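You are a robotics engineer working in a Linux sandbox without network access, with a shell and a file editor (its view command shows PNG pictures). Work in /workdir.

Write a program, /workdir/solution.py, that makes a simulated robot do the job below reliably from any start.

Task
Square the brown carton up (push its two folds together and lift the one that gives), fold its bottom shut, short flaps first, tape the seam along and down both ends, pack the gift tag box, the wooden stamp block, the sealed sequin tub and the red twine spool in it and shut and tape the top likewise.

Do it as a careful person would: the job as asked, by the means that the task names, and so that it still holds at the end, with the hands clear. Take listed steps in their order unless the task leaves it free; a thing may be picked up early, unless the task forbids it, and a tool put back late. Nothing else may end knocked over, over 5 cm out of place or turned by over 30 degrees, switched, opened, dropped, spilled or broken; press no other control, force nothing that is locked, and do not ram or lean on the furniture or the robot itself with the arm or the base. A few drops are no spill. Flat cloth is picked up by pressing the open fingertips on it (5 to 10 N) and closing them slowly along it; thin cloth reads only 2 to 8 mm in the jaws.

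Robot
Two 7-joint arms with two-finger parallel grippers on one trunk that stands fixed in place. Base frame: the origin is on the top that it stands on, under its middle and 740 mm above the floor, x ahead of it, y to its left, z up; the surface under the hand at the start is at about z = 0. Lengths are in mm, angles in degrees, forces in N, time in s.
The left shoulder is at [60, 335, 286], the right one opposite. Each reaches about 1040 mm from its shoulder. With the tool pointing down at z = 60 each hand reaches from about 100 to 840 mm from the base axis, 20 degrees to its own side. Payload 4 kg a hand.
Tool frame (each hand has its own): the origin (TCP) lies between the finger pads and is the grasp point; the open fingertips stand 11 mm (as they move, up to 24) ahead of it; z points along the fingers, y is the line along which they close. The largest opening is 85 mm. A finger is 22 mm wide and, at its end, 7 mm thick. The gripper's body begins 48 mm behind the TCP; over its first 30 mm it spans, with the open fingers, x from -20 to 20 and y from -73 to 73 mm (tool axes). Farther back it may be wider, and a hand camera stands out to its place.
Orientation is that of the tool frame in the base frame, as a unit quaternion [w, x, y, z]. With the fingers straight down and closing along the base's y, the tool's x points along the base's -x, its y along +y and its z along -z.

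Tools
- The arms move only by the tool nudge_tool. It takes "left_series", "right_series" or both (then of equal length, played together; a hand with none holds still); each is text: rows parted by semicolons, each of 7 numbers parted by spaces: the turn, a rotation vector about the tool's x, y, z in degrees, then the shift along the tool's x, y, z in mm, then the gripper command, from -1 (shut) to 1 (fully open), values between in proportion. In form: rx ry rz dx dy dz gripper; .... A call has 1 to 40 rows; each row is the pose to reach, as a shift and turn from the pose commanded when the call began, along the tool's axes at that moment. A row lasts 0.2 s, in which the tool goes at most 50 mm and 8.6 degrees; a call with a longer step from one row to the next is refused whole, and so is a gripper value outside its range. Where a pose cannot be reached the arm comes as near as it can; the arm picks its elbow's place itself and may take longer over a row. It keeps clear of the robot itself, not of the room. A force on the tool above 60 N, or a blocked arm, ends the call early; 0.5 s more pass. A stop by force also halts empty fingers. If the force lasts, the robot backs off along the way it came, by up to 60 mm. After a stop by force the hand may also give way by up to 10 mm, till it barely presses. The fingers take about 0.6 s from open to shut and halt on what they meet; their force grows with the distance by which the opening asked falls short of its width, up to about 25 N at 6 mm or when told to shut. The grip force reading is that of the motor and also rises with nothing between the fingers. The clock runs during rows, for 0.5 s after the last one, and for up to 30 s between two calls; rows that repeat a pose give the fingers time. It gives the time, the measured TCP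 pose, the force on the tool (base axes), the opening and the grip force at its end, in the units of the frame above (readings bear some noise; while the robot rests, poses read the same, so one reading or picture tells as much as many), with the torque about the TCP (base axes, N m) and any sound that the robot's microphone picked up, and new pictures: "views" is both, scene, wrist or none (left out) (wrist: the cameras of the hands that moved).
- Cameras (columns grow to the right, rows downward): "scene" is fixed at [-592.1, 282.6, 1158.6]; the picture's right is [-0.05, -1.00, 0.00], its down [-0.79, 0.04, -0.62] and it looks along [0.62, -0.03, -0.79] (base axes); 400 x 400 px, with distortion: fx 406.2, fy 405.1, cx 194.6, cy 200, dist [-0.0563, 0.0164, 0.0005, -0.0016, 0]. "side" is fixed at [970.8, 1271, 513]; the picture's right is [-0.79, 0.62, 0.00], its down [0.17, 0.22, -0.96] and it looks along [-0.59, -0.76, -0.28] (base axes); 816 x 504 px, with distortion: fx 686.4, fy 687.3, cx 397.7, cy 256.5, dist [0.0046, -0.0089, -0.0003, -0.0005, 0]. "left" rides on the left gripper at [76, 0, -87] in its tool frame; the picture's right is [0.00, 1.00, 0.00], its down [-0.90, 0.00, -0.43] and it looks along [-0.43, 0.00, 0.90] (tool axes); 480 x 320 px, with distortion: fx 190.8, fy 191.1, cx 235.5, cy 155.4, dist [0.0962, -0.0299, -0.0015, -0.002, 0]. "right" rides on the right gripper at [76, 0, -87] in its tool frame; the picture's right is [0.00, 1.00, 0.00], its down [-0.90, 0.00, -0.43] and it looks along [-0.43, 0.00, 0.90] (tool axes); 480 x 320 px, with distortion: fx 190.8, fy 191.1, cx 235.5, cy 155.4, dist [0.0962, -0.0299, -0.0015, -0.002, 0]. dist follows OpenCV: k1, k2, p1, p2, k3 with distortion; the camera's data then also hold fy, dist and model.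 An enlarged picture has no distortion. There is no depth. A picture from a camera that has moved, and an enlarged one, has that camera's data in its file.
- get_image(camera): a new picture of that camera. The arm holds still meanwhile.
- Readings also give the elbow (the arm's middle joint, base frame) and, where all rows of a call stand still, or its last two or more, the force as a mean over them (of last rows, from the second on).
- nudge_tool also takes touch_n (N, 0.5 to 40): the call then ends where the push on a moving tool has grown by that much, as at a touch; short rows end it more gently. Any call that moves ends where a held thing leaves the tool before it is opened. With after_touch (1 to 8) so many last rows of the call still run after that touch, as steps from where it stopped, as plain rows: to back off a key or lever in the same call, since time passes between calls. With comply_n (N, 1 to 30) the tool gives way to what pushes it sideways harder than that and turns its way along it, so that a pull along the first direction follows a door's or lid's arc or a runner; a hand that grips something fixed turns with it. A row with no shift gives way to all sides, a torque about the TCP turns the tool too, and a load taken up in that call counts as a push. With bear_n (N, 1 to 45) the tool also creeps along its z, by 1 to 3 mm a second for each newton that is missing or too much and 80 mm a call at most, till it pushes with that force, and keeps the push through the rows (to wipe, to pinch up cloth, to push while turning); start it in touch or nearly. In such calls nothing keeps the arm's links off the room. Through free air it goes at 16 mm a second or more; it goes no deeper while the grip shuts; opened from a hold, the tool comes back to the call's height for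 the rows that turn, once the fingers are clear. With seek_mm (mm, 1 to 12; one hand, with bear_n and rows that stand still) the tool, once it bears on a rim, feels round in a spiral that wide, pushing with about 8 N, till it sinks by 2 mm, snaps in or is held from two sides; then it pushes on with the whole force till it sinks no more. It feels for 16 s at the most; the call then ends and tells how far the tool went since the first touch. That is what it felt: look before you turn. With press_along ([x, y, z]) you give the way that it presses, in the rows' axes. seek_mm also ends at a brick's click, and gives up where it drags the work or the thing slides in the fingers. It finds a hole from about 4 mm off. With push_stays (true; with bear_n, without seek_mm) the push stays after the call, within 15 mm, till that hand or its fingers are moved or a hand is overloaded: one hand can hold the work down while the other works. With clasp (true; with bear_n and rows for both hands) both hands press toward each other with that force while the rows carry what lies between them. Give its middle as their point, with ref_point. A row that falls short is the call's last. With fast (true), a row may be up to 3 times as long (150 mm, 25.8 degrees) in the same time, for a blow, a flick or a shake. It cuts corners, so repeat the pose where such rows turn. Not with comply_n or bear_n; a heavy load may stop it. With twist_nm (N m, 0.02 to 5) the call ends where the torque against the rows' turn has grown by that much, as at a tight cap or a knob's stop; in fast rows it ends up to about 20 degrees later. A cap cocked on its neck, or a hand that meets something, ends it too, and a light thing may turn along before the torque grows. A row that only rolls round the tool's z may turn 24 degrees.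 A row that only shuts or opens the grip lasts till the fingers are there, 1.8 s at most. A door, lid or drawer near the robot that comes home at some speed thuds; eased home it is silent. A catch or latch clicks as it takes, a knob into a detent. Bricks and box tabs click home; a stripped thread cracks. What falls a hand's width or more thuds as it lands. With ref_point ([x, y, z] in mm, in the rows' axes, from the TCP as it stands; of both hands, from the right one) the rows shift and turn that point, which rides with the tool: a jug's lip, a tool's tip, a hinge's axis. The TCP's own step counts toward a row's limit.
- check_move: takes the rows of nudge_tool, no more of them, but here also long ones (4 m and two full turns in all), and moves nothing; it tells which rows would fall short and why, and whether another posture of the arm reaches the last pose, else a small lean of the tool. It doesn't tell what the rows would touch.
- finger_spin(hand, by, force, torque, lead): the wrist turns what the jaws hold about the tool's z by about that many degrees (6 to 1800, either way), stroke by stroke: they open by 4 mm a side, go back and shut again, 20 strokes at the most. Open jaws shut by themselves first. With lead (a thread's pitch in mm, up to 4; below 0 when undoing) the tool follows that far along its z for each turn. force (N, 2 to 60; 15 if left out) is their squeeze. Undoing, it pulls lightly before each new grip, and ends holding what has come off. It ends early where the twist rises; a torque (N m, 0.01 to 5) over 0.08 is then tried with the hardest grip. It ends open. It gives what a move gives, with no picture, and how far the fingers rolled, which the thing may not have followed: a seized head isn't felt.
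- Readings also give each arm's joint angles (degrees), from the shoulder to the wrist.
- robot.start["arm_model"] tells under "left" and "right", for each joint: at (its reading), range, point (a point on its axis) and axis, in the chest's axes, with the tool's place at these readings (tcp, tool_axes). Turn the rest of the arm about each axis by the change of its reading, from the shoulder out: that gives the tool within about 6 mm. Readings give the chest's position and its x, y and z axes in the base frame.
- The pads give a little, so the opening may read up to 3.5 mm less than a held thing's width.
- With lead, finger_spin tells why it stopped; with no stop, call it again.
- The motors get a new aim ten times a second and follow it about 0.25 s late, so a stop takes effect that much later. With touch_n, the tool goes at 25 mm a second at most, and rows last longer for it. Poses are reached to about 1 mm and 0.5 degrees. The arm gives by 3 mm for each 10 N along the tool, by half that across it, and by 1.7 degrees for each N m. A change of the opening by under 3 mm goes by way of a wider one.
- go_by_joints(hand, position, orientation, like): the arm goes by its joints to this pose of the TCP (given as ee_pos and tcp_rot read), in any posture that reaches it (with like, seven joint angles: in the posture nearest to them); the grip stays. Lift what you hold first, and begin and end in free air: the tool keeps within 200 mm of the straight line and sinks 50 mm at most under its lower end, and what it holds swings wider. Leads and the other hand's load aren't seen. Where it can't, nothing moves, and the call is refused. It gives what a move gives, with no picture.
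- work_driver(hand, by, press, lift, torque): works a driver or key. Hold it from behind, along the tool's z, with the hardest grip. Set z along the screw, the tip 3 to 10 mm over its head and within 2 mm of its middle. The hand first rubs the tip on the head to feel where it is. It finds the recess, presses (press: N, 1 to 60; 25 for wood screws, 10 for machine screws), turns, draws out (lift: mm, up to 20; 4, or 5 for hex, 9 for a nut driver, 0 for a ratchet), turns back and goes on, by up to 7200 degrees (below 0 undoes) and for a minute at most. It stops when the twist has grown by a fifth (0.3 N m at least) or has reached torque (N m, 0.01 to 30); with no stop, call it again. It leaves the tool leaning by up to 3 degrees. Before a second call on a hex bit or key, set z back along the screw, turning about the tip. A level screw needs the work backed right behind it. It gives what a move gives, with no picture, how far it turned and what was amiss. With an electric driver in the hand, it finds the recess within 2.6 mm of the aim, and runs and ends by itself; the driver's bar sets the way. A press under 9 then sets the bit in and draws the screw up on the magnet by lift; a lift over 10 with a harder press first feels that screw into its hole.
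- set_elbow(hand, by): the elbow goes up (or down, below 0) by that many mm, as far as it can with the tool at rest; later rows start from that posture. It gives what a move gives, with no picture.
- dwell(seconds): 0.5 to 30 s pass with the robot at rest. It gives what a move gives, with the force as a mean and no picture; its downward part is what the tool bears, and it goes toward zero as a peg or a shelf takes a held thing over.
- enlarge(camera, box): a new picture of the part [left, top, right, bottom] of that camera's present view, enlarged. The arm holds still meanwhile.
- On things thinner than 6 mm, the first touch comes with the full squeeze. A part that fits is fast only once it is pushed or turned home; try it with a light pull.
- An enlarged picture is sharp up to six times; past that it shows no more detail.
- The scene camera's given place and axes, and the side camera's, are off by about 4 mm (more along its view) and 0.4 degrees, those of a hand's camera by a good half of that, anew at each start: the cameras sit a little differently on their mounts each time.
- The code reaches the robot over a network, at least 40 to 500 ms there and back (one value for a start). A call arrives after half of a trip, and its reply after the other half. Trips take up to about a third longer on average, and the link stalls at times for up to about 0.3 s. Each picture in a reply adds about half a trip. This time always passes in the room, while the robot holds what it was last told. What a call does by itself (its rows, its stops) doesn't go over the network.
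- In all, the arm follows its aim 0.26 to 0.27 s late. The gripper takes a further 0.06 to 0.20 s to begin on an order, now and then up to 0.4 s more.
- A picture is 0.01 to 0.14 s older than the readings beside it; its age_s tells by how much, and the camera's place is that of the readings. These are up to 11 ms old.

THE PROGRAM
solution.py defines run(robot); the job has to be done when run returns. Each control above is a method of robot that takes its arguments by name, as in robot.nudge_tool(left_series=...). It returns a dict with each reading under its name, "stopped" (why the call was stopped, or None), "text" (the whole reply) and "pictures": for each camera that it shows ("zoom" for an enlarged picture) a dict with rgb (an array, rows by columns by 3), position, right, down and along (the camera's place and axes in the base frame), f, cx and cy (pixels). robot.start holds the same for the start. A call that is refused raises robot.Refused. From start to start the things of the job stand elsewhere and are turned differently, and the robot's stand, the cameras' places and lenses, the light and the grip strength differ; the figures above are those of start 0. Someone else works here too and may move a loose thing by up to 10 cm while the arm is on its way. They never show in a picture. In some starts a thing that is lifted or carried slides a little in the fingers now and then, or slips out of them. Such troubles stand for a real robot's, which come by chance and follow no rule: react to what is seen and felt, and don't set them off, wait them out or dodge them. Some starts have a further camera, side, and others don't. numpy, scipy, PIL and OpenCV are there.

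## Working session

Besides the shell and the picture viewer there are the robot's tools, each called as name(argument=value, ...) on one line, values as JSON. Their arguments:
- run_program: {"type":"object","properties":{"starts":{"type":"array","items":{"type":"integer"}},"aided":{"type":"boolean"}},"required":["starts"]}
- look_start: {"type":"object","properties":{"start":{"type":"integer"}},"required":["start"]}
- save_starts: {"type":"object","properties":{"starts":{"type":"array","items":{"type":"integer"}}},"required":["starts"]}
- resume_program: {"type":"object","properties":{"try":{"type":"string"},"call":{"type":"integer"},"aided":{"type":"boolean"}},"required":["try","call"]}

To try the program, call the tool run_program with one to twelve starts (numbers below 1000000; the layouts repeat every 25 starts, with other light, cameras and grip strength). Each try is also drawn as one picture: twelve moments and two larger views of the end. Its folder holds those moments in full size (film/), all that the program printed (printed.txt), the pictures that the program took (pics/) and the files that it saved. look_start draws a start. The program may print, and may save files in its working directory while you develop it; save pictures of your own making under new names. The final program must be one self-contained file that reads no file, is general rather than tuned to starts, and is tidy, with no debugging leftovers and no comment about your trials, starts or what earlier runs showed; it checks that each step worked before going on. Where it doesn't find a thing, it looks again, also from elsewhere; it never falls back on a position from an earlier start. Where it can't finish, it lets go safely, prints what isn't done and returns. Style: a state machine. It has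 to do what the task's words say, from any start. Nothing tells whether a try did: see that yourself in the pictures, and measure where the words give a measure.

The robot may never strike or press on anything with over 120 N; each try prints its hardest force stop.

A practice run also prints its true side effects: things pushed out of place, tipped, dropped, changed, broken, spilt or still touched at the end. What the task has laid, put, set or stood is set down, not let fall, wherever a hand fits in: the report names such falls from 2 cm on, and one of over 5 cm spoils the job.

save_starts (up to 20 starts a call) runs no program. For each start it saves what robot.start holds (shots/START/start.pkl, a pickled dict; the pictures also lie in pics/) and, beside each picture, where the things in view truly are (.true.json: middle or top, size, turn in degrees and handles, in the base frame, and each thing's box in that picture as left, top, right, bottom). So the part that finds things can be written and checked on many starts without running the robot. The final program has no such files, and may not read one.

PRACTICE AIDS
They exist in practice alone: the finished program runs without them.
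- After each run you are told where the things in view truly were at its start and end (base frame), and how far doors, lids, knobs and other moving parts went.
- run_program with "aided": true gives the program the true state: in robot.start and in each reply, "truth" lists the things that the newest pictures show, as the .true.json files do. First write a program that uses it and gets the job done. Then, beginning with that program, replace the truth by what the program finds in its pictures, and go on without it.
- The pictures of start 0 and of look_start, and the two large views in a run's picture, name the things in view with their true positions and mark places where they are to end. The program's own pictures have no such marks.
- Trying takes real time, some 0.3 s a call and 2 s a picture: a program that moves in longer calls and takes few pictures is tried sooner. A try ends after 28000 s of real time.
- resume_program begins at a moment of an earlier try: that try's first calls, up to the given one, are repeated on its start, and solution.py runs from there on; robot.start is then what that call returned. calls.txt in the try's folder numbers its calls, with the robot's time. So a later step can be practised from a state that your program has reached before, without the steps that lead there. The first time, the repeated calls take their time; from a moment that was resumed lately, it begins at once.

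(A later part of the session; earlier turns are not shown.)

```bash
cd /workdir && cat src/a_geom.py src/b_arm.py
```

```text
"""Squares a flat carton up, shuts and tapes its bottom, packs four things in it and shuts and tapes its top.

The job is a state machine (class Job). Each state looks first, acts, checks what came of it and names the
next state. Lengths are in mm, angles in degrees, forces in N; places are in the robot's base frame.
"""
import itertools
import math
import re

import cv2
import numpy as np
from scipy.spatial.transform import Rotation


class Trouble(Exception):
    """A step did not go as it should."""


class Dropped(Trouble):
    """The thing that a hand carried has left it."""


# ---------------------------------------------------------------------------------------------- geometry

UP = np.array([0.0, 0.0, 1.0])
norm = np.linalg.norm


def vec(*values):
    return np.array(values, float)


def unit(v):
    return np.asarray(v, float) / norm(v)


def sin(degrees):
    return math.sin(math.radians(degrees))


def cos(degrees):
    return math.cos(math.radians(degrees))


def wrap(degrees, period=360):
    return (degrees + period / 2) % period - period / 2


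def heading(degrees):
    return vec(cos(degrees), sin(degrees), 0)


def bearing(v):
    return math.degrees(math.atan2(v[1], v[0]))


def rot(axis, degrees):
    return Rotation.from_rotvec(unit(axis) * degrees, degrees=True).as_matrix()


def turn_between(a, b):
    """The rotation vector, in a's axes, that takes orientation a to b."""
    return Rotation.from_matrix(a.T @ b).as_rotvec(degrees=True)


def axes(z, x):
    """The orientation with this z axis whose x axis is nearest to x."""
    z = unit(z)
    x = unit(x - z * (x @ z))
    return np.column_stack([x, np.cross(z, x), z])


def leaning(toward, angle, camera=None):
    """Fingers down, the hand leaning toward a level direction, its camera on that side or on the one given."""
    return axes(-UP * cos(angle) - toward * sin(angle), toward if camera is None else camera)


def step_count(a, b, mm, deg):
    return max(1, math.ceil(max(norm(b[0] - a[0]) / mm, norm(turn_between(a[1], b[1])) / deg)))


def steps(a, b, count):
    """So many even steps from pose a, which is left out, to pose b."""
    turn = turn_between(a[1], b[1])
    return [(a[0] + (b[0] - a[0]) * t, a[1] @ Rotation.from_rotvec(turn * t, degrees=True).as_matrix())
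            for t in np.arange(1, count + 1) / count]


def track(poses):
    """The poses with steps between them."""
    return [poses[0]] + [step for a, b in zip(poses, poses[1:]) for step in steps(a, b, step_count(a, b, 45, 15))]


def sweep(first, last, step=6):
    return np.linspace(first, last, int(abs(last - first) / step) + 2)


def shifted(pose, by):
    return (pose[0] + by, *pose[1:])


class Spot:
    """A place on the bench with a heading; x points along the heading and y to its left."""

    def __init__(self, centre, yaw):
        self.centre = vec(centre[0], centre[1], 0)
        self.yaw = float(yaw)
        self.x, self.y = heading(yaw), heading(yaw + 90)
        self.axes = np.column_stack([self.x, self.y, UP])

    def at(self, x=0.0, y=0.0, z=0.0):
        return self.centre + self.x * x + self.y * y + UP * z

    def place(self, points):
        return self.centre + np.asarray(points, float) @ self.axes.T

    def local(self, points):
        return (points - self.centre) @ self.axes

    def moved(self, x=0.0, y=0.0, turn=0.0):
        return Spot(self.at(x, y), self.yaw + turn)

    def near(self, other, mm, deg=360):
        return norm(self.centre - other.centre) <= mm and abs(wrap(self.yaw - other.yaw)) <= deg

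    def toward(self, other, share):
        return Spot(self.centre + (other.centre - self.centre) * share, self.yaw + wrap(other.yaw - self.yaw) * share)

    def outline(self, xs, ys):
        return self.place([[xs[0], ys[0], 0], [xs[1], ys[0], 0], [xs[1], ys[1], 0], [xs[0], ys[1], 0]])[:, :2]

    def block(self, xs, ys, zs, name):
        middle = self.at(np.mean(xs), np.mean(ys), np.mean(zs))
        return Block(middle, vec(np.ptp(xs), np.ptp(ys), np.ptp(zs)) / 2, self.axes, name)


class Block:
    def __init__(self, centre, half, orientation, name):
        self.centre, self.half, self.orientation, self.name = centre, half, orientation, name

    def distance(self, points):
        beyond = np.abs((points - self.centre) @ self.orientation) - self.half
        return norm(np.maximum(beyond, 0), axis=-1) + np.minimum(beyond.max(-1), 0)


class Rod:
    def __init__(self, a, b, radius, name):
        self.a, self.span, self.radius, self.name = vec(*a), vec(*b) - a, radius, name

    def distance(self, points):
        offset = points - self.a
        along = np.clip(offset @ self.span / (self.span @ self.span), 0, 1)
        return norm(offset - along[..., None] * self.span, axis=-1) - self.radius


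class Balls:
    def __init__(self, centres, radii, name):
        self.centres, self.radii, self.name = centres, radii, name

    def distance(self, points):
        square = (points ** 2).sum(-1)[..., None] - 2 * points @ self.centres.T + (self.centres ** 2).sum(-1)
        return (np.sqrt(np.maximum(square, 0)) - self.radii).min(-1)


def disc(centre, radius):
    return np.array([centre[:2] + heading(angle)[:2] * radius for angle in range(0, 360, 30)])


def hull(points):
    return cv2.convexHull(np.asarray(points, np.float32))[:, 0].astype(float)


def apart(a, b):
    """The gap between two convex outlines; below 0 where they overlap."""
    edges = np.r_[a - np.roll(a, 1, 0), b - np.roll(b, 1, 0)]
    normals = edges[:, ::-1] * [1, -1] / norm(edges, axis=1, keepdims=True)
    a, b = a @ normals.T, b @ normals.T
    return np.maximum(a.min(0) - b.max(0), b.min(0) - a.max(0)).max()


# ---------------------------------------------------------------------------------------------- the robot's shape

# Balls that wrap an arm: from joint, to joint, share of the way, axis of the offset, offset, radius.
ARM_BALLS = [(1, 3, 0, 1, 32, 52), (1, 3, 0, 1, -32, 52), (1, 3, .2, 1, 22, 46), (1, 3, .2, 1, -22, 46),
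             (1, 3, .38, 1, 0, 50), (1, 3, .52, 1, 0, 46), (1, 3, .66, 1, 0, 50), (1, 3, .82, 3, 20, 44),
             (1, 3, .82, 3, -20, 44), (1, 3, 1, 3, 30, 50), (1, 3, 1, 3, -30, 50), (3, 5, .25, 3, 18, 42),
             (3, 5, .25, 3, -18, 42), (3, 5, .45, 3, 0, 42), (3, 5, .62, 3, 0, 40), (3, 5, .8, 5, 0, 50),
             (3, 5, 1, 5, 27, 42), (3, 5, 1, 5, -27, 42), (5, 6, .35, 5, 0, 52), (5, 6, .7, 5, 0, 40)]
ARM_MIX = np.array([np.eye(7)[a] * (1 - t) + np.eye(7)[b] * t for a, b, t, _, _, _ in ARM_BALLS])
ARM_SIDE = np.array([np.eye(7)[axis] * offset for _, _, _, axis, offset, _ in ARM_BALLS])
ARM_RADII = vec(*[ball[5] for ball in ARM_BALLS])
# Balls that wrap a hand without its fingers: x, y, z in the tool frame, radius.
HAND_BALLS = vec([0, 0, -140, 42], [0, 0, -100, 40], [0, 0, -70, 24], [76, 0, -92, 24], [45, 0, -110, 18],
                 [-42, 0, -100, 22], [58, 30, -160, 22], [58, -30, -160, 22])
HAND_CAMERA = vec(76, 0, -87)
OPEN, SHUT = 85.0, 0.0
GIVE = vec(.65, .65, .3)                # how far a hand that points down gives, in mm for each N
TRUNK = [Rod([-12, 0, 110], [-159, 0, 729], 24, 'mast'), Rod([-159, 0, 760], [-120, 0, 870], 75, 'head'),
         Block(vec(-15, 0, 105), vec(92, 28, 20), np.eye(3), 'bracket'), Rod([0, 0, 0], [0, 0, 50], 48, 'foot')]


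def tip_reach(opening):
    """How far the fingertips stand ahead of the TCP."""
    return 24 - 13 * (opening / OPEN) ** 2


def hand_balls(opening):
    half, tip = opening / 2, tip_reach(opening)
    finger = [(half + 4, tip - 9, 9), (half + 6, tip - 28, 12), (half * .7 + 20, tip - 55, 20), (half * .4 + 28, -80, 22)]
    return np.r_[HAND_BALLS, [[0, side * y, z, radius] for side in (1, -1) for y, z, radius in finger]]


def fingertips_at(point, orientation, opening=SHUT, normal=None):
    """The pose with the middle of the fingertips at point, or with their edge on the plane through it."""
    position = point - orientation[:, 2] * tip_reach(opening)
    if normal is not None:
        across = np.abs(normal @ orientation)
        position = position + normal * (across[0] * 11 + across[1] * (opening / 2 + 7))
    return position, orientation, opening


class Chain:
    """The kinematics of one arm. Its methods take a batch of postures."""

    def __init__(self, start, name):
        model, chest = start['arm_model'][name], vec(*start['chest position'])
        self.zero, self.limits = vec(*model['at']), vec(*model['range'])
        self.points, self.tcp = vec(*model['point']) + chest, vec(*model['tcp']) + chest
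        self.axes = np.array([unit(axis) for axis in model['axis']])
        self.tool = Rotation.from_matrix(vec(*model['tool_axes']).T).as_matrix()
        self.cross = np.array([np.cross(np.eye(3), axis) for axis in self.axes])
        self.base = self.points[0] * [1, 1, 0]
        self.pedestal = Rod(self.base, self.base + UP * 230, 52, 'pedestal')

    def forward(self, q):
        """The tool's position and orientation, and the joints' points and axes."""
        angle = np.radians(np.atleast_2d(q) - self.zero)[..., None, None]
        turns = np.eye(3) + np.sin(angle) * self.cross + (1 - np.cos(angle)) * (self.cross @ self.cross)
        count = len(turns)
        turn, shift = np.broadcast_to(np.eye(3), (count, 3, 3)), np.zeros((count, 3))
        points, joint_axes = np.empty((count, 7, 3)), np.empty((count, 7, 3))
        for i in range(7):
            points[:, i], joint_axes[:, i] = turn @ self.points[i] + shift, turn @ self.axes[i]
            turn = turn @ turns[:, i]
            shift = points[:, i] - turn @ self.points[i]
        return turn @ self.tcp + shift, turn @ self.tool, points, joint_axes

    def follow(self, pose, q, rounds):
        """The postures that reach the pose with the least change, as rows do, and whether each got there."""
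        q = np.atleast_2d(q).copy()
        for _ in range(rounds):
            position, orientation, points, joint_axes = self.forward(q)
            turn = Rotation.from_matrix(pose[1] @ orientation.transpose(0, 2, 1)).as_rotvec()
            error = np.c_[(pose[0] - position) / 300, turn]
            there = np.abs(error).max(1) < 3e-3
            if there.all():
                break
            rates = np.concatenate([np.cross(joint_axes, position[:, None] - points) / 300, joint_axes], 2)
            weights = np.linalg.solve(rates.transpose(0, 2, 1) @ rates + 1e-3 * np.eye(6), error[..., None])
            change = np.degrees(rates @ weights)[..., 0]
            q += change * 30 / np.maximum(np.abs(change).max(1, keepdims=True), 30)
        return q, there

    def slack(self, q):
        """How far the joints are from their limits. The elbow's angle, which no posture changes, counts fourfold."""
        return (np.minimum(q - self.limits[:, 0], self.limits[:, 1] - q) * [1, 1, 1, 4, 1, 1, 1]).min(-1)

    def postures(self, pose):
        """A spread of postures that reach the pose."""
        def mirrored(q, i):
            other = q.copy()
            other[:, i:i + 3] = q[:, i:i + 3] * [1, -1, 1] + [180, 0, 180]
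            return other

        seeds = np.random.default_rng(0).uniform(*self.limits.T, (48, 7)) * .8
        q, there = self.follow(pose, seeds, 22)
        q = q[there]
        q = np.where(q[:, 3:4] < 0, mirrored(q, 2), q)
        q = np.r_[q, mirrored(q, 0)]
        q = wrap(np.r_[q, mirrored(q, 4)])
        q = q[self.slack(q) > 2]
        return self.follow(pose, q, 4)[0] if len(q) else q

    def balls(self, q, tool):
        position, orientation, points, joint_axes = self.forward(q)
        hand = tool[:, :3] @ orientation.transpose(0, 2, 1) + position[:, None]
        return np.concatenate([ARM_MIX @ points + ARM_SIDE @ joint_axes, hand], 1), np.r_[ARM_RADII, tool[:, 3]]

    def swept(self, q, poses, tool):
        """The room that the arm takes up while it follows the poses from that posture."""
        postures = [q := self.follow(pose, q, 6)[0][0] for pose in track(poses)]
        centres, radii = self.balls(np.array(postures), tool)
        return Balls(centres.reshape(-1, 3), np.tile(radii, len(postures)), 'later')

    def gaps(self, q, tool, obstacles):
        """For each obstacle, and last for the arm itself, the gap to each ball in each posture."""
        centres, radii = self.balls(q, tool)
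        gaps = [obstacle.distance(centres) - radii + 1e3 * (np.arange(len(radii)) < 2) for obstacle in obstacles]
        own = np.full(centres.shape[:2], 1e3)
        own[:, 15:] = self.pedestal.distance(centres[:, 15:]) - radii[15:]
        to_upper_arm = (norm(centres[:, 18:, None] - centres[:, None, :7], axis=-1) - radii[:7]).min(-1)
        own[:, 18:] = np.minimum(own[:, 18:], to_upper_arm - radii[18:])
        return np.array(gaps + [own])

    def clearance(self, q, tool, obstacles):
        return self.gaps(q, tool, obstacles).min((0, 2))


def joint_path(first, last, free, limits, rng):
    """Postures joined by free straight moves that lead from first to last, or None."""
    def free_share(a, b):
        count = int(np.abs(b - a).max() / 3) + 1
        shares = np.arange(1, count + 1) / count
        good = free(a + (b - a) * shares[:, None])
        return 1.0 if good.all() else max(0.0, shares[good.argmin()] - 2 / count)

    def grow(tree, toward, most):
        nearest = int(norm(np.array([node for node, _ in tree]) - toward, axis=1).argmin())
        node = tree[nearest][0]
        toward = node + (toward - node) * min(1, most / max(norm(toward - node), 1e-9))
        share = free_share(node, toward)
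        if share > 0:
            tree.append((node + (toward - node) * share, nearest))
        return share

    def back_to_root(tree):
        index, nodes = len(tree) - 1, []
        while index >= 0:
            node, index = tree[index]
            nodes.append(node)
        return nodes

    def shortened(path):
        for _ in range(60):
            i, j = sorted(rng.choice(len(path) - 1, 2, replace=False))
            a, b = (path[k] + (path[k + 1] - path[k]) * rng.uniform() for k in (i, j))
            if rng.uniform() < .5:
                if free_share(a, b) == 1:
                    path = path[:i + 1] + [a, b] + path[j + 1:]
            else:
                middle = path[j] / 2 + (path[j - 1] + path[j + 1]) / 4
                if free_share(path[j - 1], middle) == 1 and free_share(middle, path[j + 1]) == 1:
                    path[j] = middle
        kept = [0]
        while kept[-1] < len(path) - 1:
            i = kept[-1]
            kept.append(next(j for j in range(len(path) - 1, i, -1) if j == i + 1 or free_share(path[i], path[j]) == 1))
        return [path[i] for i in kept]

    if free_share(first, last) == 1:
        return [first, last]
    trees = [(first, -1)], [(last, -1)]
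    for attempt in range(400):
        near_line = np.clip(first + (last - first) * rng.uniform() + rng.normal(0, 30, 7), *limits.T)
        sample = rng.uniform(*limits.T) if attempt % 8 < 2 else near_line
        one, other = trees[attempt % 2], trees[1 - attempt % 2]
        if grow(one, sample, 60) > 0 and grow(other, one[-1][0], 1e3) == 1:
            return shortened(back_to_root(trees[0])[::-1] + back_to_root(trees[1])[1:])
    return None
```

```bash
cd /workdir && cat src/c_rig.py src/d_things.py
```

```text
# ---------------------------------------------------------------------------------------------- moving the arms

class Hand:
    """One arm and its gripper: what was last read, what was last asked for and what it carries."""

    def __init__(self, name, start):
        self.name, self.chain = name, Chain(start, name)
        self.load, self.weight = None, 0.0
        self.read(start)
        self.pose, self.opening = self.measured, min(self.width, OPEN)

    def read(self, reply):
        w, x, y, z = reply[self.name + '_tcp_rot']
        self.measured = vec(*reply[self.name + '_ee_pos']), Rotation.from_quat([x, y, z, w]).as_matrix()
        self.force = vec(*reply[self.name + '_contact_force']) + UP * self.weight
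        self.width = reply[self.name + '_width']
        self.q = vec(*reply[self.name + '_joint angles'])

    def shape(self, opening=None):
        balls = hand_balls(self.width if opening is None else opening)
        return balls if self.load is None else np.r_[balls, self.load]

    def usual(self, q):
        """Which postures lie on the one side of the wrist or shoulder that this arm works on."""
        return q[:, 5] > -5 if self.name == 'left' else (q[:, 1] < 0) & (q[:, 2] < 0)


class Rig:
    """Both arms, moved by absolute poses. A pose is (position, orientation) or (position, orientation, opening)."""

    def __init__(self, robot):
        self.robot = robot
        self.left, self.right = Hand('left', robot.start), Hand('right', robot.start)
        self.scenery = {}
        self.heard = []
        self.rng = np.random.default_rng(0)

    def call(self, control, **arguments):
        try:
            reply = getattr(self.robot, control)(**arguments)
        except self.robot.Refused as refusal:
            raise Trouble(f'{control} was refused: {refusal}') from None
        if 'left_ee_pos' in reply:
            self.left.read(reply)
            self.right.read(reply)
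        for sounds in re.findall(r'heard: (.*)', reply['text']):
            self.heard += re.findall(r'[a-z]+', sounds)
        return reply

    def wait(self, seconds):
        self.call('dwell', seconds=seconds)

    def picture(self, camera, box=None):
        if box is None:
            return self.call('get_image', camera=camera)['pictures'][camera]
        return self.call('enlarge', camera=camera, box=[int(side) for side in box])['pictures']['zoom']

    def move(self, paths, mm=45, deg=8, **options):
        """Takes each hand through its poses, in step and along straight lines. Tells whether a touch ended it."""
        while True:
            rows = self.rows(paths, mm, deg)
            total = len(next(iter(rows.values())))
            done, touched = self.play({hand: series[:40] for hand, series in rows.items()}, options)
            if touched or done == total:
                return touched
            paths = {hand: series[done:] for hand, series in rows.items()}

    def go(self, hand, *poses, **options):
        return self.move({hand: poses}, **options)

    def grip(self, hand, opening):
        self.go(hand, (*hand.pose, opening), (*hand.pose, opening))

    def elbow_to(self, hand, height):
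        self.call('set_elbow', hand=hand.name, by=float(height - hand.chain.forward(hand.q)[2][0, 3, 2]))

    @staticmethod
    def rows(paths, mm, deg):
        rows = {hand: [(*hand.pose, hand.opening)] for hand in paths}
        for poses in zip(*paths.values()):
            count = max(step_count(rows[hand][-1], pose, mm + 1e-6, deg + 1e-6) for hand, pose in zip(paths, poses))
            for series, pose in zip(rows.values(), poses):
                opening = pose[2] if len(pose) > 2 else series[-1][2]
                series += [(*step, opening) for step in steps(series[-1], pose, count)]
        return {hand: series[1:] for hand, series in rows.items()}

    def play(self, rows, options):
        """One call of the arms. Gives the number of rows that are done and whether a touch ended it."""
        def text(hand, row):
            position, orientation = hand.pose
            numbers = *turn_between(orientation, row[1]), *(row[0] - position) @ orientation, row[2] / OPEN * 2 - 1
            return ' '.join(f'{number:.3f}' for number in numbers)

        series = {hand.name + '_series': ';'.join(text(hand, row) for row in rows[hand]) for hand in rows}
        reply = self.call('nudge_tool', **series, **options)
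        stop, done = reply['stopped'] or '', len(next(iter(rows.values())))
        stop_row = re.search(r'stopped in row (\d+)', stop)
        if stop_row:
            done = min(done, int(stop_row[1]))
        short = any(float(mm) > 6 or float(deg) > 4
                    for mm, deg in re.findall(r'short by ([\d.]+) mm and ([\d.]+) deg', reply['text']))
        for hand in rows:
            *pose, hand.opening = rows[hand][done - 1]
            hand.pose = hand.measured if stop or short or norm(hand.force) < 2 else tuple(pose)
            if 'bear_n' in options and not stop:
                hand.pose = shifted(hand.measured, -GIVE * hand.force)
        if stop:
            self.left.pose, self.right.pose = self.left.measured, self.right.measured
        if 'held thing left' in stop:
            if any(hand.load is not None and hand.name + ' hand' in stop for hand in rows):
                raise Dropped('it slipped out of the fingers')
        elif stop and 'as much as was asked' not in stop:
            raise Trouble(stop.split(';')[0])
        if short:
            raise Trouble('a pose is out of reach')
        return done, 'as much as was asked' in stop

    def obstacles(self, hand, ignoring=()):
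        other = self.right if hand is self.left else self.left
        centres, radii = other.chain.balls(other.q, other.shape())
        solids = [*TRUNK, other.chain.pedestal, Balls(centres[0], radii, 'other arm'), *sum(self.scenery.values(), [])]
        return [solid for solid in solids if solid.name not in ignoring]

    def rate(self, hand, poses, ignoring=(), shape=None, like=None, later=()):
        """Postures at the first pose, best first, each with the room that it keeps while it follows the rest."""
        chain, obstacles = hand.chain, [*self.obstacles(hand, ('bench', *ignoring)), *later]
        if shape is None:
            shape = hand.shape(max((pose[2] for pose in poses if len(pose) > 2), default=None))
        q, there = chain.follow(poses[0], hand.q if like is None else like, 20)
        spread = chain.postures(poses[0]) if like is None else q[:0]
        first = q = np.r_[spread[hand.usual(spread)], q[there]]
        room = np.full(len(q), 50.0)
        for pose in track(poses):
            if not len(q):
                break
            q, there = chain.follow(pose, q, 5)
            room = np.minimum.reduce([room, chain.clearance(q, shape, obstacles), chain.slack(q) * 2.5])
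            alive = there & (room > -30)
            q, first, room = q[alive], first[alive], room[alive]
        order = np.argsort(.08 * norm(first - hand.q, axis=1) - room)
        return [(first[i], room[i]) for i in order]

    def best(self, hand, choices, enough=20, **options):
        """The first list of poses that leaves enough room, else the one that leaves most; with its number."""
        found = -math.inf, None, None
        for number, poses in enumerate(choices):
            room = max((room for _, room in self.rate(hand, poses, **options)), default=-math.inf)
            if room > found[0]:
                found = room, poses, number
            if room >= enough:
                break
        if found[1] is None:
            raise Trouble(f'the {hand.name} hand cannot get there')
        return found[1:]

    def travel(self, hand, poses, **options):
        """Takes the hand round all obstacles to the first pose, in a posture that suits the poses after it."""
        chain, obstacles, goals = hand.chain, self.obstacles(hand), []
        opening = poses[0][2] if len(poses[0]) > 2 else hand.opening
        shape = np.r_[hand.shape(), hand_balls(opening)[len(HAND_BALLS):]]
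        rated = self.rate(hand, poses, **options)
        least = np.clip(max((room for _, room in rated), default=0) - 10, -12, 20)
        for goal, room in rated:
            if room >= least and all(np.abs(goal - other).max() > 25 for other in goals):
                goals.append(goal)
        for most, goal in itertools.product((22, 14, 8), goals[:4]):
            margin = min(most, chain.clearance(np.array([hand.q, goal]), shape, obstacles).min() - 1)

            def free(q):
                return (chain.clearance(q, shape, obstacles) > margin) & (chain.forward(q)[0][:, 2] < 680)

            path = joint_path(hand.q, goal, free, chain.limits * .97, self.rng)
            if path:
                return self.trace(hand, path, (*poses[0][:2], opening),
                                  lambda q: chain.clearance(q, shape, obstacles)[0] > margin - 6)
        raise Trouble(f'no free way for the {hand.name} arm')

    def trace(self, hand, path, goal, safe):
        """Follows a path of postures by rows, and sets the elbow right wherever the rows would let it stray."""
        chain = hand.chain
        postures = np.concatenate([np.linspace(a, b, int(np.abs(b - a).max()) + 2)[1:] for a, b in zip(path, path[1:])])
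        poses = [(*pose, goal[2]) for pose in zip(*chain.forward(postures)[:2])][:-1] + [goal]
        marks, last = [], hand.pose
        for i, pose in enumerate(poses):
            if i + 1 == len(poses) or step_count(last, poses[i + 1], 46, 8) > 1 or i - ([0] + marks)[-1] > 12:
                marks.append(i)
                last = pose
        while marks:
            q, count = hand.q, 0
            for i in marks:
                q, there = chain.follow(poses[i], q, 6)
                stray = np.abs(q - postures[i]).max()
                if count and (not there[0] or stray > 30 or stray > 5 and (chain.slack(q)[0] < 4 or not safe(q))):
                    break
                count += 1
            self.go(hand, *[poses[i] for i in marks[:count]], mm=49, deg=8.5)
            i, marks = marks[count - 1], marks[count:]
            if np.abs(hand.q - postures[i]).max() > 6:
                x, y, z, w = Rotation.from_matrix(poses[i][1]).as_quat().tolist()
                self.call('go_by_joints', hand=hand.name, position=poses[i][0].tolist(), orientation=[w, x, y, z],
                          like=postures[i].tolist())
                hand.pose = hand.measured


# ---------------------------------------------------------------------------------------------- the things
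# Bench, leaflet and carton share one convention: x runs along the bench toward the left arm, y toward its front.

BENCH = (-1280, 0), (-775, 0)           # from the left end of its front edge
LEAFLET = (-210, 210), (-96, 96)
TRAY = (-100, 100), (-140, 140)
TRAY_RIM, TRAY_FLOOR = 10, 4
FLAT = (-260, 110), (-125.5, 125.5)     # from the middle of the wall that stays on the bench
LONG_WALL, SHORT_WALL, FLAP = 220, 150, 75
HALF_LENGTH, HALF_WIDTH = 112, 77       # from the carton's middle to the hinges of its flaps
SHORT_HINGE, LONG_HINGE, LID = 48, 52, 52   # heights over the middle of the walls
OPEN_END = 127
# For each way that the carton stands: the height of its walls' middle, and how far it reaches in y and z.
STANCES = {'tube': (78, (-OPEN_END, OPEN_END), 158), 'bottom up': (OPEN_END, (-79, 79), 2 * OPEN_END),
           'on its side': (78, (-LID, OPEN_END), 158), 'upright': (LID, (-79, 79), LID + OPEN_END)}
STANDING = (-HALF_LENGTH - 3, HALF_LENGTH + 3), (-HALF_WIDTH - 2, HALF_WIDTH + 2)
FLOOR = 8

# The tape gun's frame: the origin is on the handle, x points to the nose and z up as it lies.
GUN, GUN_HEIGHT = ((-55, 252), (-47, 82)), 29
GUN_BALLS = vec([-40, 0, 0, 20], [-10, 0, 0, 20], [190, -10, 0, 35], [235, -28, 0, 32],
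                *[[133 + 26 * cos(angle), 27 + 26 * sin(angle), 0, 33] for angle in range(0, 360, 72)])
ROLLER, ROLLER_RADIUS = vec(238, -33, 0), 11
HANDLE = 21
GUN_GRIP = vec(30, 0, 2), leaning(vec(-1, 0, 0), 50, camera=vec(1, 0, 0))
GUN_IN_HAND = np.c_[(GUN_BALLS[:, :3] - GUN_GRIP[0]) @ GUN_GRIP[1], GUN_BALLS[:, 3]]
GUN_WEIGHT = 4.3


class Item:
    """A thing to pack, and where it goes: its place along the carton, what it stands on, how the hand leans."""

    def __init__(self, name, size, colour, round_, place, support, lean, hold):
        self.name, self.size, self.colour, self.round = name, size, colour, round_
        self.place, self.support, self.lean, self.hold = place, support, lean, hold


ITEMS = [Item('gift tag box', (110, 54, 32), 'teal', False, 50, 0, -15, 26),
         Item('wooden stamp block', (52, 52, 24), 'wood', False, 58, 32, -15, 25),
         Item('sealed sequin tub', (44, 44, 50), 'pink', True, -82, 0, 21, 38),
         Item('red twine spool', (45, 45, 60), 'red', True, -32, 0, 10, 44)]


def room_solids(bench):
    (end, _), (back, _) = BENCH
    return [bench.block((end, 1000), (back, 0), (-200, 0), 'bench'),
            bench.block((end - 500, 1000), (back - 500, back), (-800, 2000), 'wall'),
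            bench.block((end - 500, end + 5), (back, 2000), (-800, 2000), 'wall'),
            bench.block((end, 50), (back, back + 250), (730, 1100), 'shelf')]


def leaflet_solids(leaflet):
    foot, top = leaflet.at(y=96), leaflet.at(y=-92, z=265)
    board = Block((foot + top) / 2, vec(210, 4, norm(top - foot) / 2), axes(top - foot, leaflet.x), 'leaflet')
    return [board, leaflet.block((-200, 200), (-96, 16), (0, 120), 'leaflet')]


def carton_solids(carton, stance):
    _, ys, top = STANCES[stance]
    return [carton.block((-HALF_LENGTH - 3, HALF_LENGTH + 3), ys, (0, top), 'carton')]


def item_solids(item, spot):
    length, width, height = item.size
    return [spot.block((-length / 2, length / 2), (-width / 2, width / 2), (0, TRAY_FLOOR + height), item.name)]


def gun_solids(gun):
    return [Balls(gun.place(GUN_BALLS[:, :3]) + UP * GUN_HEIGHT, GUN_BALLS[:, 3], 'gun')]
```

```bash
cd /workdir && cat src/f_moves.py
```

```text
# ---------------------------------------------------------------------------------------------- poses for each step

STATION = Spot((314, 280), 45)          # where both arms reach all sides of the carton
FOLD_PAST = 140                         # card springs back, so each crease is folded further than it is to stay
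SHORT_FLAP_PAST = {'bottom up': 138, 'upright': 117}
BITE = 7                                # how far the hands press in on the folds
SPIN = 140                              # the hands' spin that rolls the carton by a quarter turn
STROKE_POSTURE = vec(-10, -77, -37, 121, -34, 76, -150)     # the left arm as the tape gun's stroke begins
STROKE_ELBOW = 606                      # the height of its elbow that leads on from the middle of the stroke


def view_from(target, height, side):
    """The pose from which the hand's camera looks down on target, past the open fingers, from that side."""
    orientation = leaning(heading(side), 0)
    camera = target + UP * height + heading(side) * height * .2
    return camera - orientation @ HAND_CAMERA, orientation, OPEN


def fold_poses(flat, opened, tipped, bite=0.0):
    """Both hands at the two folds of a carton that is opened by that angle and tipped up on its middle crease."""
    crease = flat.at(-LONG_WALL / 2, z=2)
    left = crease + LONG_WALL * (flat.x * cos(tipped) + UP * sin(tipped))
    right = crease + SHORT_WALL * (-flat.x * cos(opened - tipped) + UP * sin(opened - tipped))
    poses = []
    for fold, out, lean in ((left, flat.x, np.interp(opened, [45, 120], [0, 30])), (right, -flat.x, tipped * .4)):
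        orientation = leaning(out, lean, camera=flat.x)
        across = out * cos(lean) - UP * sin(lean)
        overlap = np.interp(fold[2], [2, 12, 110], [-22 * sin(lean), 0, 8])
        poses.append(fingertips_at(fold + across * 11 - out * bite + orientation[:, 2] * overlap, orientation, 42))
    return poses


def clasp_poses(carton, height, spin, gap=0.0):
    """Both hands' fingertips on the middles of the end walls, each hand spun about its own axis."""
    return [fingertips_at(carton.at(side * (HALF_LENGTH + 1 + gap), z=height),
                          leaning(carton.x * side, 35) @ rot(UP, -side * spin), normal=carton.x * side)
            for side in (1, -1)]


def on_flap(hinge, inward, angle, radius):
    """A point on the outside of a flap that is folded in by that angle, and the flap's normal."""
    normal = UP * sin(angle) - inward * cos(angle)
    return hinge + radius * (inward * sin(angle) + UP * cos(angle)) + 2 * normal, normal


def flap_pose(hinge, inward, angle, radius, orientation):
    point, normal = on_flap(hinge, inward, angle, radius)
    return fingertips_at(point, orientation, normal=normal)


def short_flap_poses(carton, middle, side, spin, last):
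    """One hand folding the short flap at its own end past level, as it springs back."""
    hinge, out = carton.at(side * HALF_LENGTH, 0, middle + SHORT_HINGE), carton.x * side
    orientation = leaning(out, 30) @ rot(UP, spin)
    return [flap_pose(hinge, -out, angle, 52, orientation) for angle in sweep(-22, last)]


def astride_pose(carton, middle, height):
    """The left hand's open fingertips over the ends of both short flaps, leaving room for the back flap."""
    return fingertips_at(carton.at(0, 33, middle + SHORT_HINGE + height), leaning(-carton.y, 8, camera=carton.y), OPEN)


def long_flap_poses(carton, middle, side, x, orientation, first, last):
    """One hand folding the front (side 1) or the back (side -1) long flap."""
    hinge = carton.at(x, side * HALF_WIDTH, middle + LONG_HINGE)
    return [flap_pose(hinge, -side * carton.y, angle, 54, orientation) for angle in sweep(first, last)]


def edge_poses(carton, middle, x, orientation):
    """The ends of the shut fingers on the back flap's edge, drawing it in. Their weight keeps the carton in place."""
    hinge = carton.at(x, -HALF_WIDTH, middle + LONG_HINGE)
    return [fingertips_at(hinge + FLAP * (carton.y * sin(angle) + UP * cos(angle)), orientation)
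            for angle in sweep(0, 42, 4)]


def seam_pose(carton, height, opening):
    """The right hand's fingertips either side of the seam, near the end that the tape gun comes to last."""
    return fingertips_at(carton.at(65, 0, height + 5.5), leaning(heading(carton.yaw - 110), 20, camera=heading(carton.yaw - 150)), opening)


def aside_pose(carton, height):
    """The right hand's fingertips on the back flap, out of the tape gun's way."""
    return fingertips_at(carton.at(65, -56, height), leaning(-carton.y, 25), normal=UP)


def gun_grip_pose(gun):
    return gun.place(GUN_GRIP[0]) + UP * GUN_HEIGHT, gun.axes @ GUN_GRIP[1]


def roller_pose(carton, x, z, lean):
    """The hand's pose with the gun's roller there over the seam and its handle leaning forward by that angle."""
    gun = axes(carton.y, -UP * cos(lean) - carton.x * sin(lean))
    return carton.at(x, 0, z) + gun @ (GUN_GRIP[0] - ROLLER), gun @ GUN_GRIP[1]


def stroke_poses(carton, lid):
    """The start of the tape gun's stroke: up the near end wall and onto the seam."""
    wall, top = HALF_LENGTH + ROLLER_RADIUS, lid + ROLLER_RADIUS
    return [roller_pose(carton, *point)
            for point in ((-wall - 30, lid, -30), (-wall, lid - 48, -30), (-wall, top, -24), (-65, top, -10))]


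class Floor:
    """Finds room on the bench, and ways along it, for the things that are slid about."""

    def __init__(self, bench, leaflet, bases):
        self.bench, self.leaflet = bench, leaflet.outline(*LEAFLET)
        self.left_base = bases[0]
        self.posts = [disc(centre, 52) for centre in (*bases, vec(0, 0))]

    def room(self, outline, others=(), overhang=0):
        """The gap that an outline keeps to the leaflet, the robot's feet, the bench's edges and the others."""
        inside = self.bench.local(np.c_[outline, np.zeros(len(outline))])[:, :2]
        edges = min(overhang - inside.max(), (inside - [BENCH[0][0], BENCH[1][0]]).min())
        return min(edges, *[apart(outline, other) for other in (self.leaflet, *self.posts, *others)])

    def station(self):
        """Where the carton stands and is rolled over."""
        def worth(spot):
            rolling = apart(spot.outline(STANDING[0], (0, 150)), self.posts[0])
            return min(self.room(spot.outline(*STANDING)), rolling + 12, 26) - .1 * norm(spot.centre - STATION.centre)

        return max((STATION.moved(x, y) for x in range(0, 61, 10) for y in range(0, 61, 5)), key=worth)

    def flat_place(self):
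        """Where the flat carton has room to open."""
        def worth(spot):
            away = .03 * norm(spot.centre - STATION.centre) + .3 * abs(spot.yaw - STATION.yaw)
            return min(self.room(spot.outline(*FLAT), overhang=30), 14) - away

        return max((STATION.moved(x, y, turn) for x in (0, 20, *range(120, 211, 15)) for y in range(0, 101, 4)
                    for turn in (0, 4, -4, 8, -8)), key=worth)

    def nearest_free(self, shape, home, others, reach):
        """The place nearest to home that keeps clear of the others and within reach of the left arm."""
        def cost(spot):
            stretch = max(0, norm(spot.centre - self.left_base) - reach)
            return norm(spot.centre - home.centre) + 2.5 * abs(spot.yaw - home.yaw) + stretch

        shifts = range(-440, 441, 20)
        spots = [Spot(home.centre + self.bench.x * x + self.bench.y * y, home.yaw + turn)
                 for x in shifts for y in shifts for turn in (0, 15, -15, 30, -30, 45, -45)]
        least = min(10, self.room(home.outline(*shape), overhang=25))
        for spot in sorted(spots, key=cost):
            if self.room(spot.outline(*shape), others, overhang=25) >= least:
                return spot
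        raise Trouble('there is no room on the bench')

    def way(self, shape, start, goal, others):
        """Places that lead from start to goal past the leaflet and the others."""
        others = [self.leaflet, *others]
        needs = [min(14, *[apart(end.outline(*shape), other) for end in (start, goal)]) for other in others]

        def through(via):
            return [start] + [a.toward(b, share) for a, b in ((start, via), (via, goal)) for share in (.25, .5, .75, 1)]

        def worth(via):
            lack = min(apart(spot.outline(*shape), other) - need for spot in through(via) for other, need in zip(others, needs))
            detour = norm(via.centre - start.centre) + norm(via.centre - goal.centre)
            return min(lack, 0) - .03 * detour - .001 * norm(via.centre - start.toward(goal, .5).centre)

        aside = heading(bearing(goal.centre - start.centre) + 90)
        return through(max((Spot(start.toward(goal, share).centre + aside * by, start.toward(goal, turned).yaw)
                            for share in (.5, .25, .75) for turned in (share, 0, 1)
                            for by in (0, 20, -20, 45, -45, 80, -80, 130, -130)), key=worth))
```

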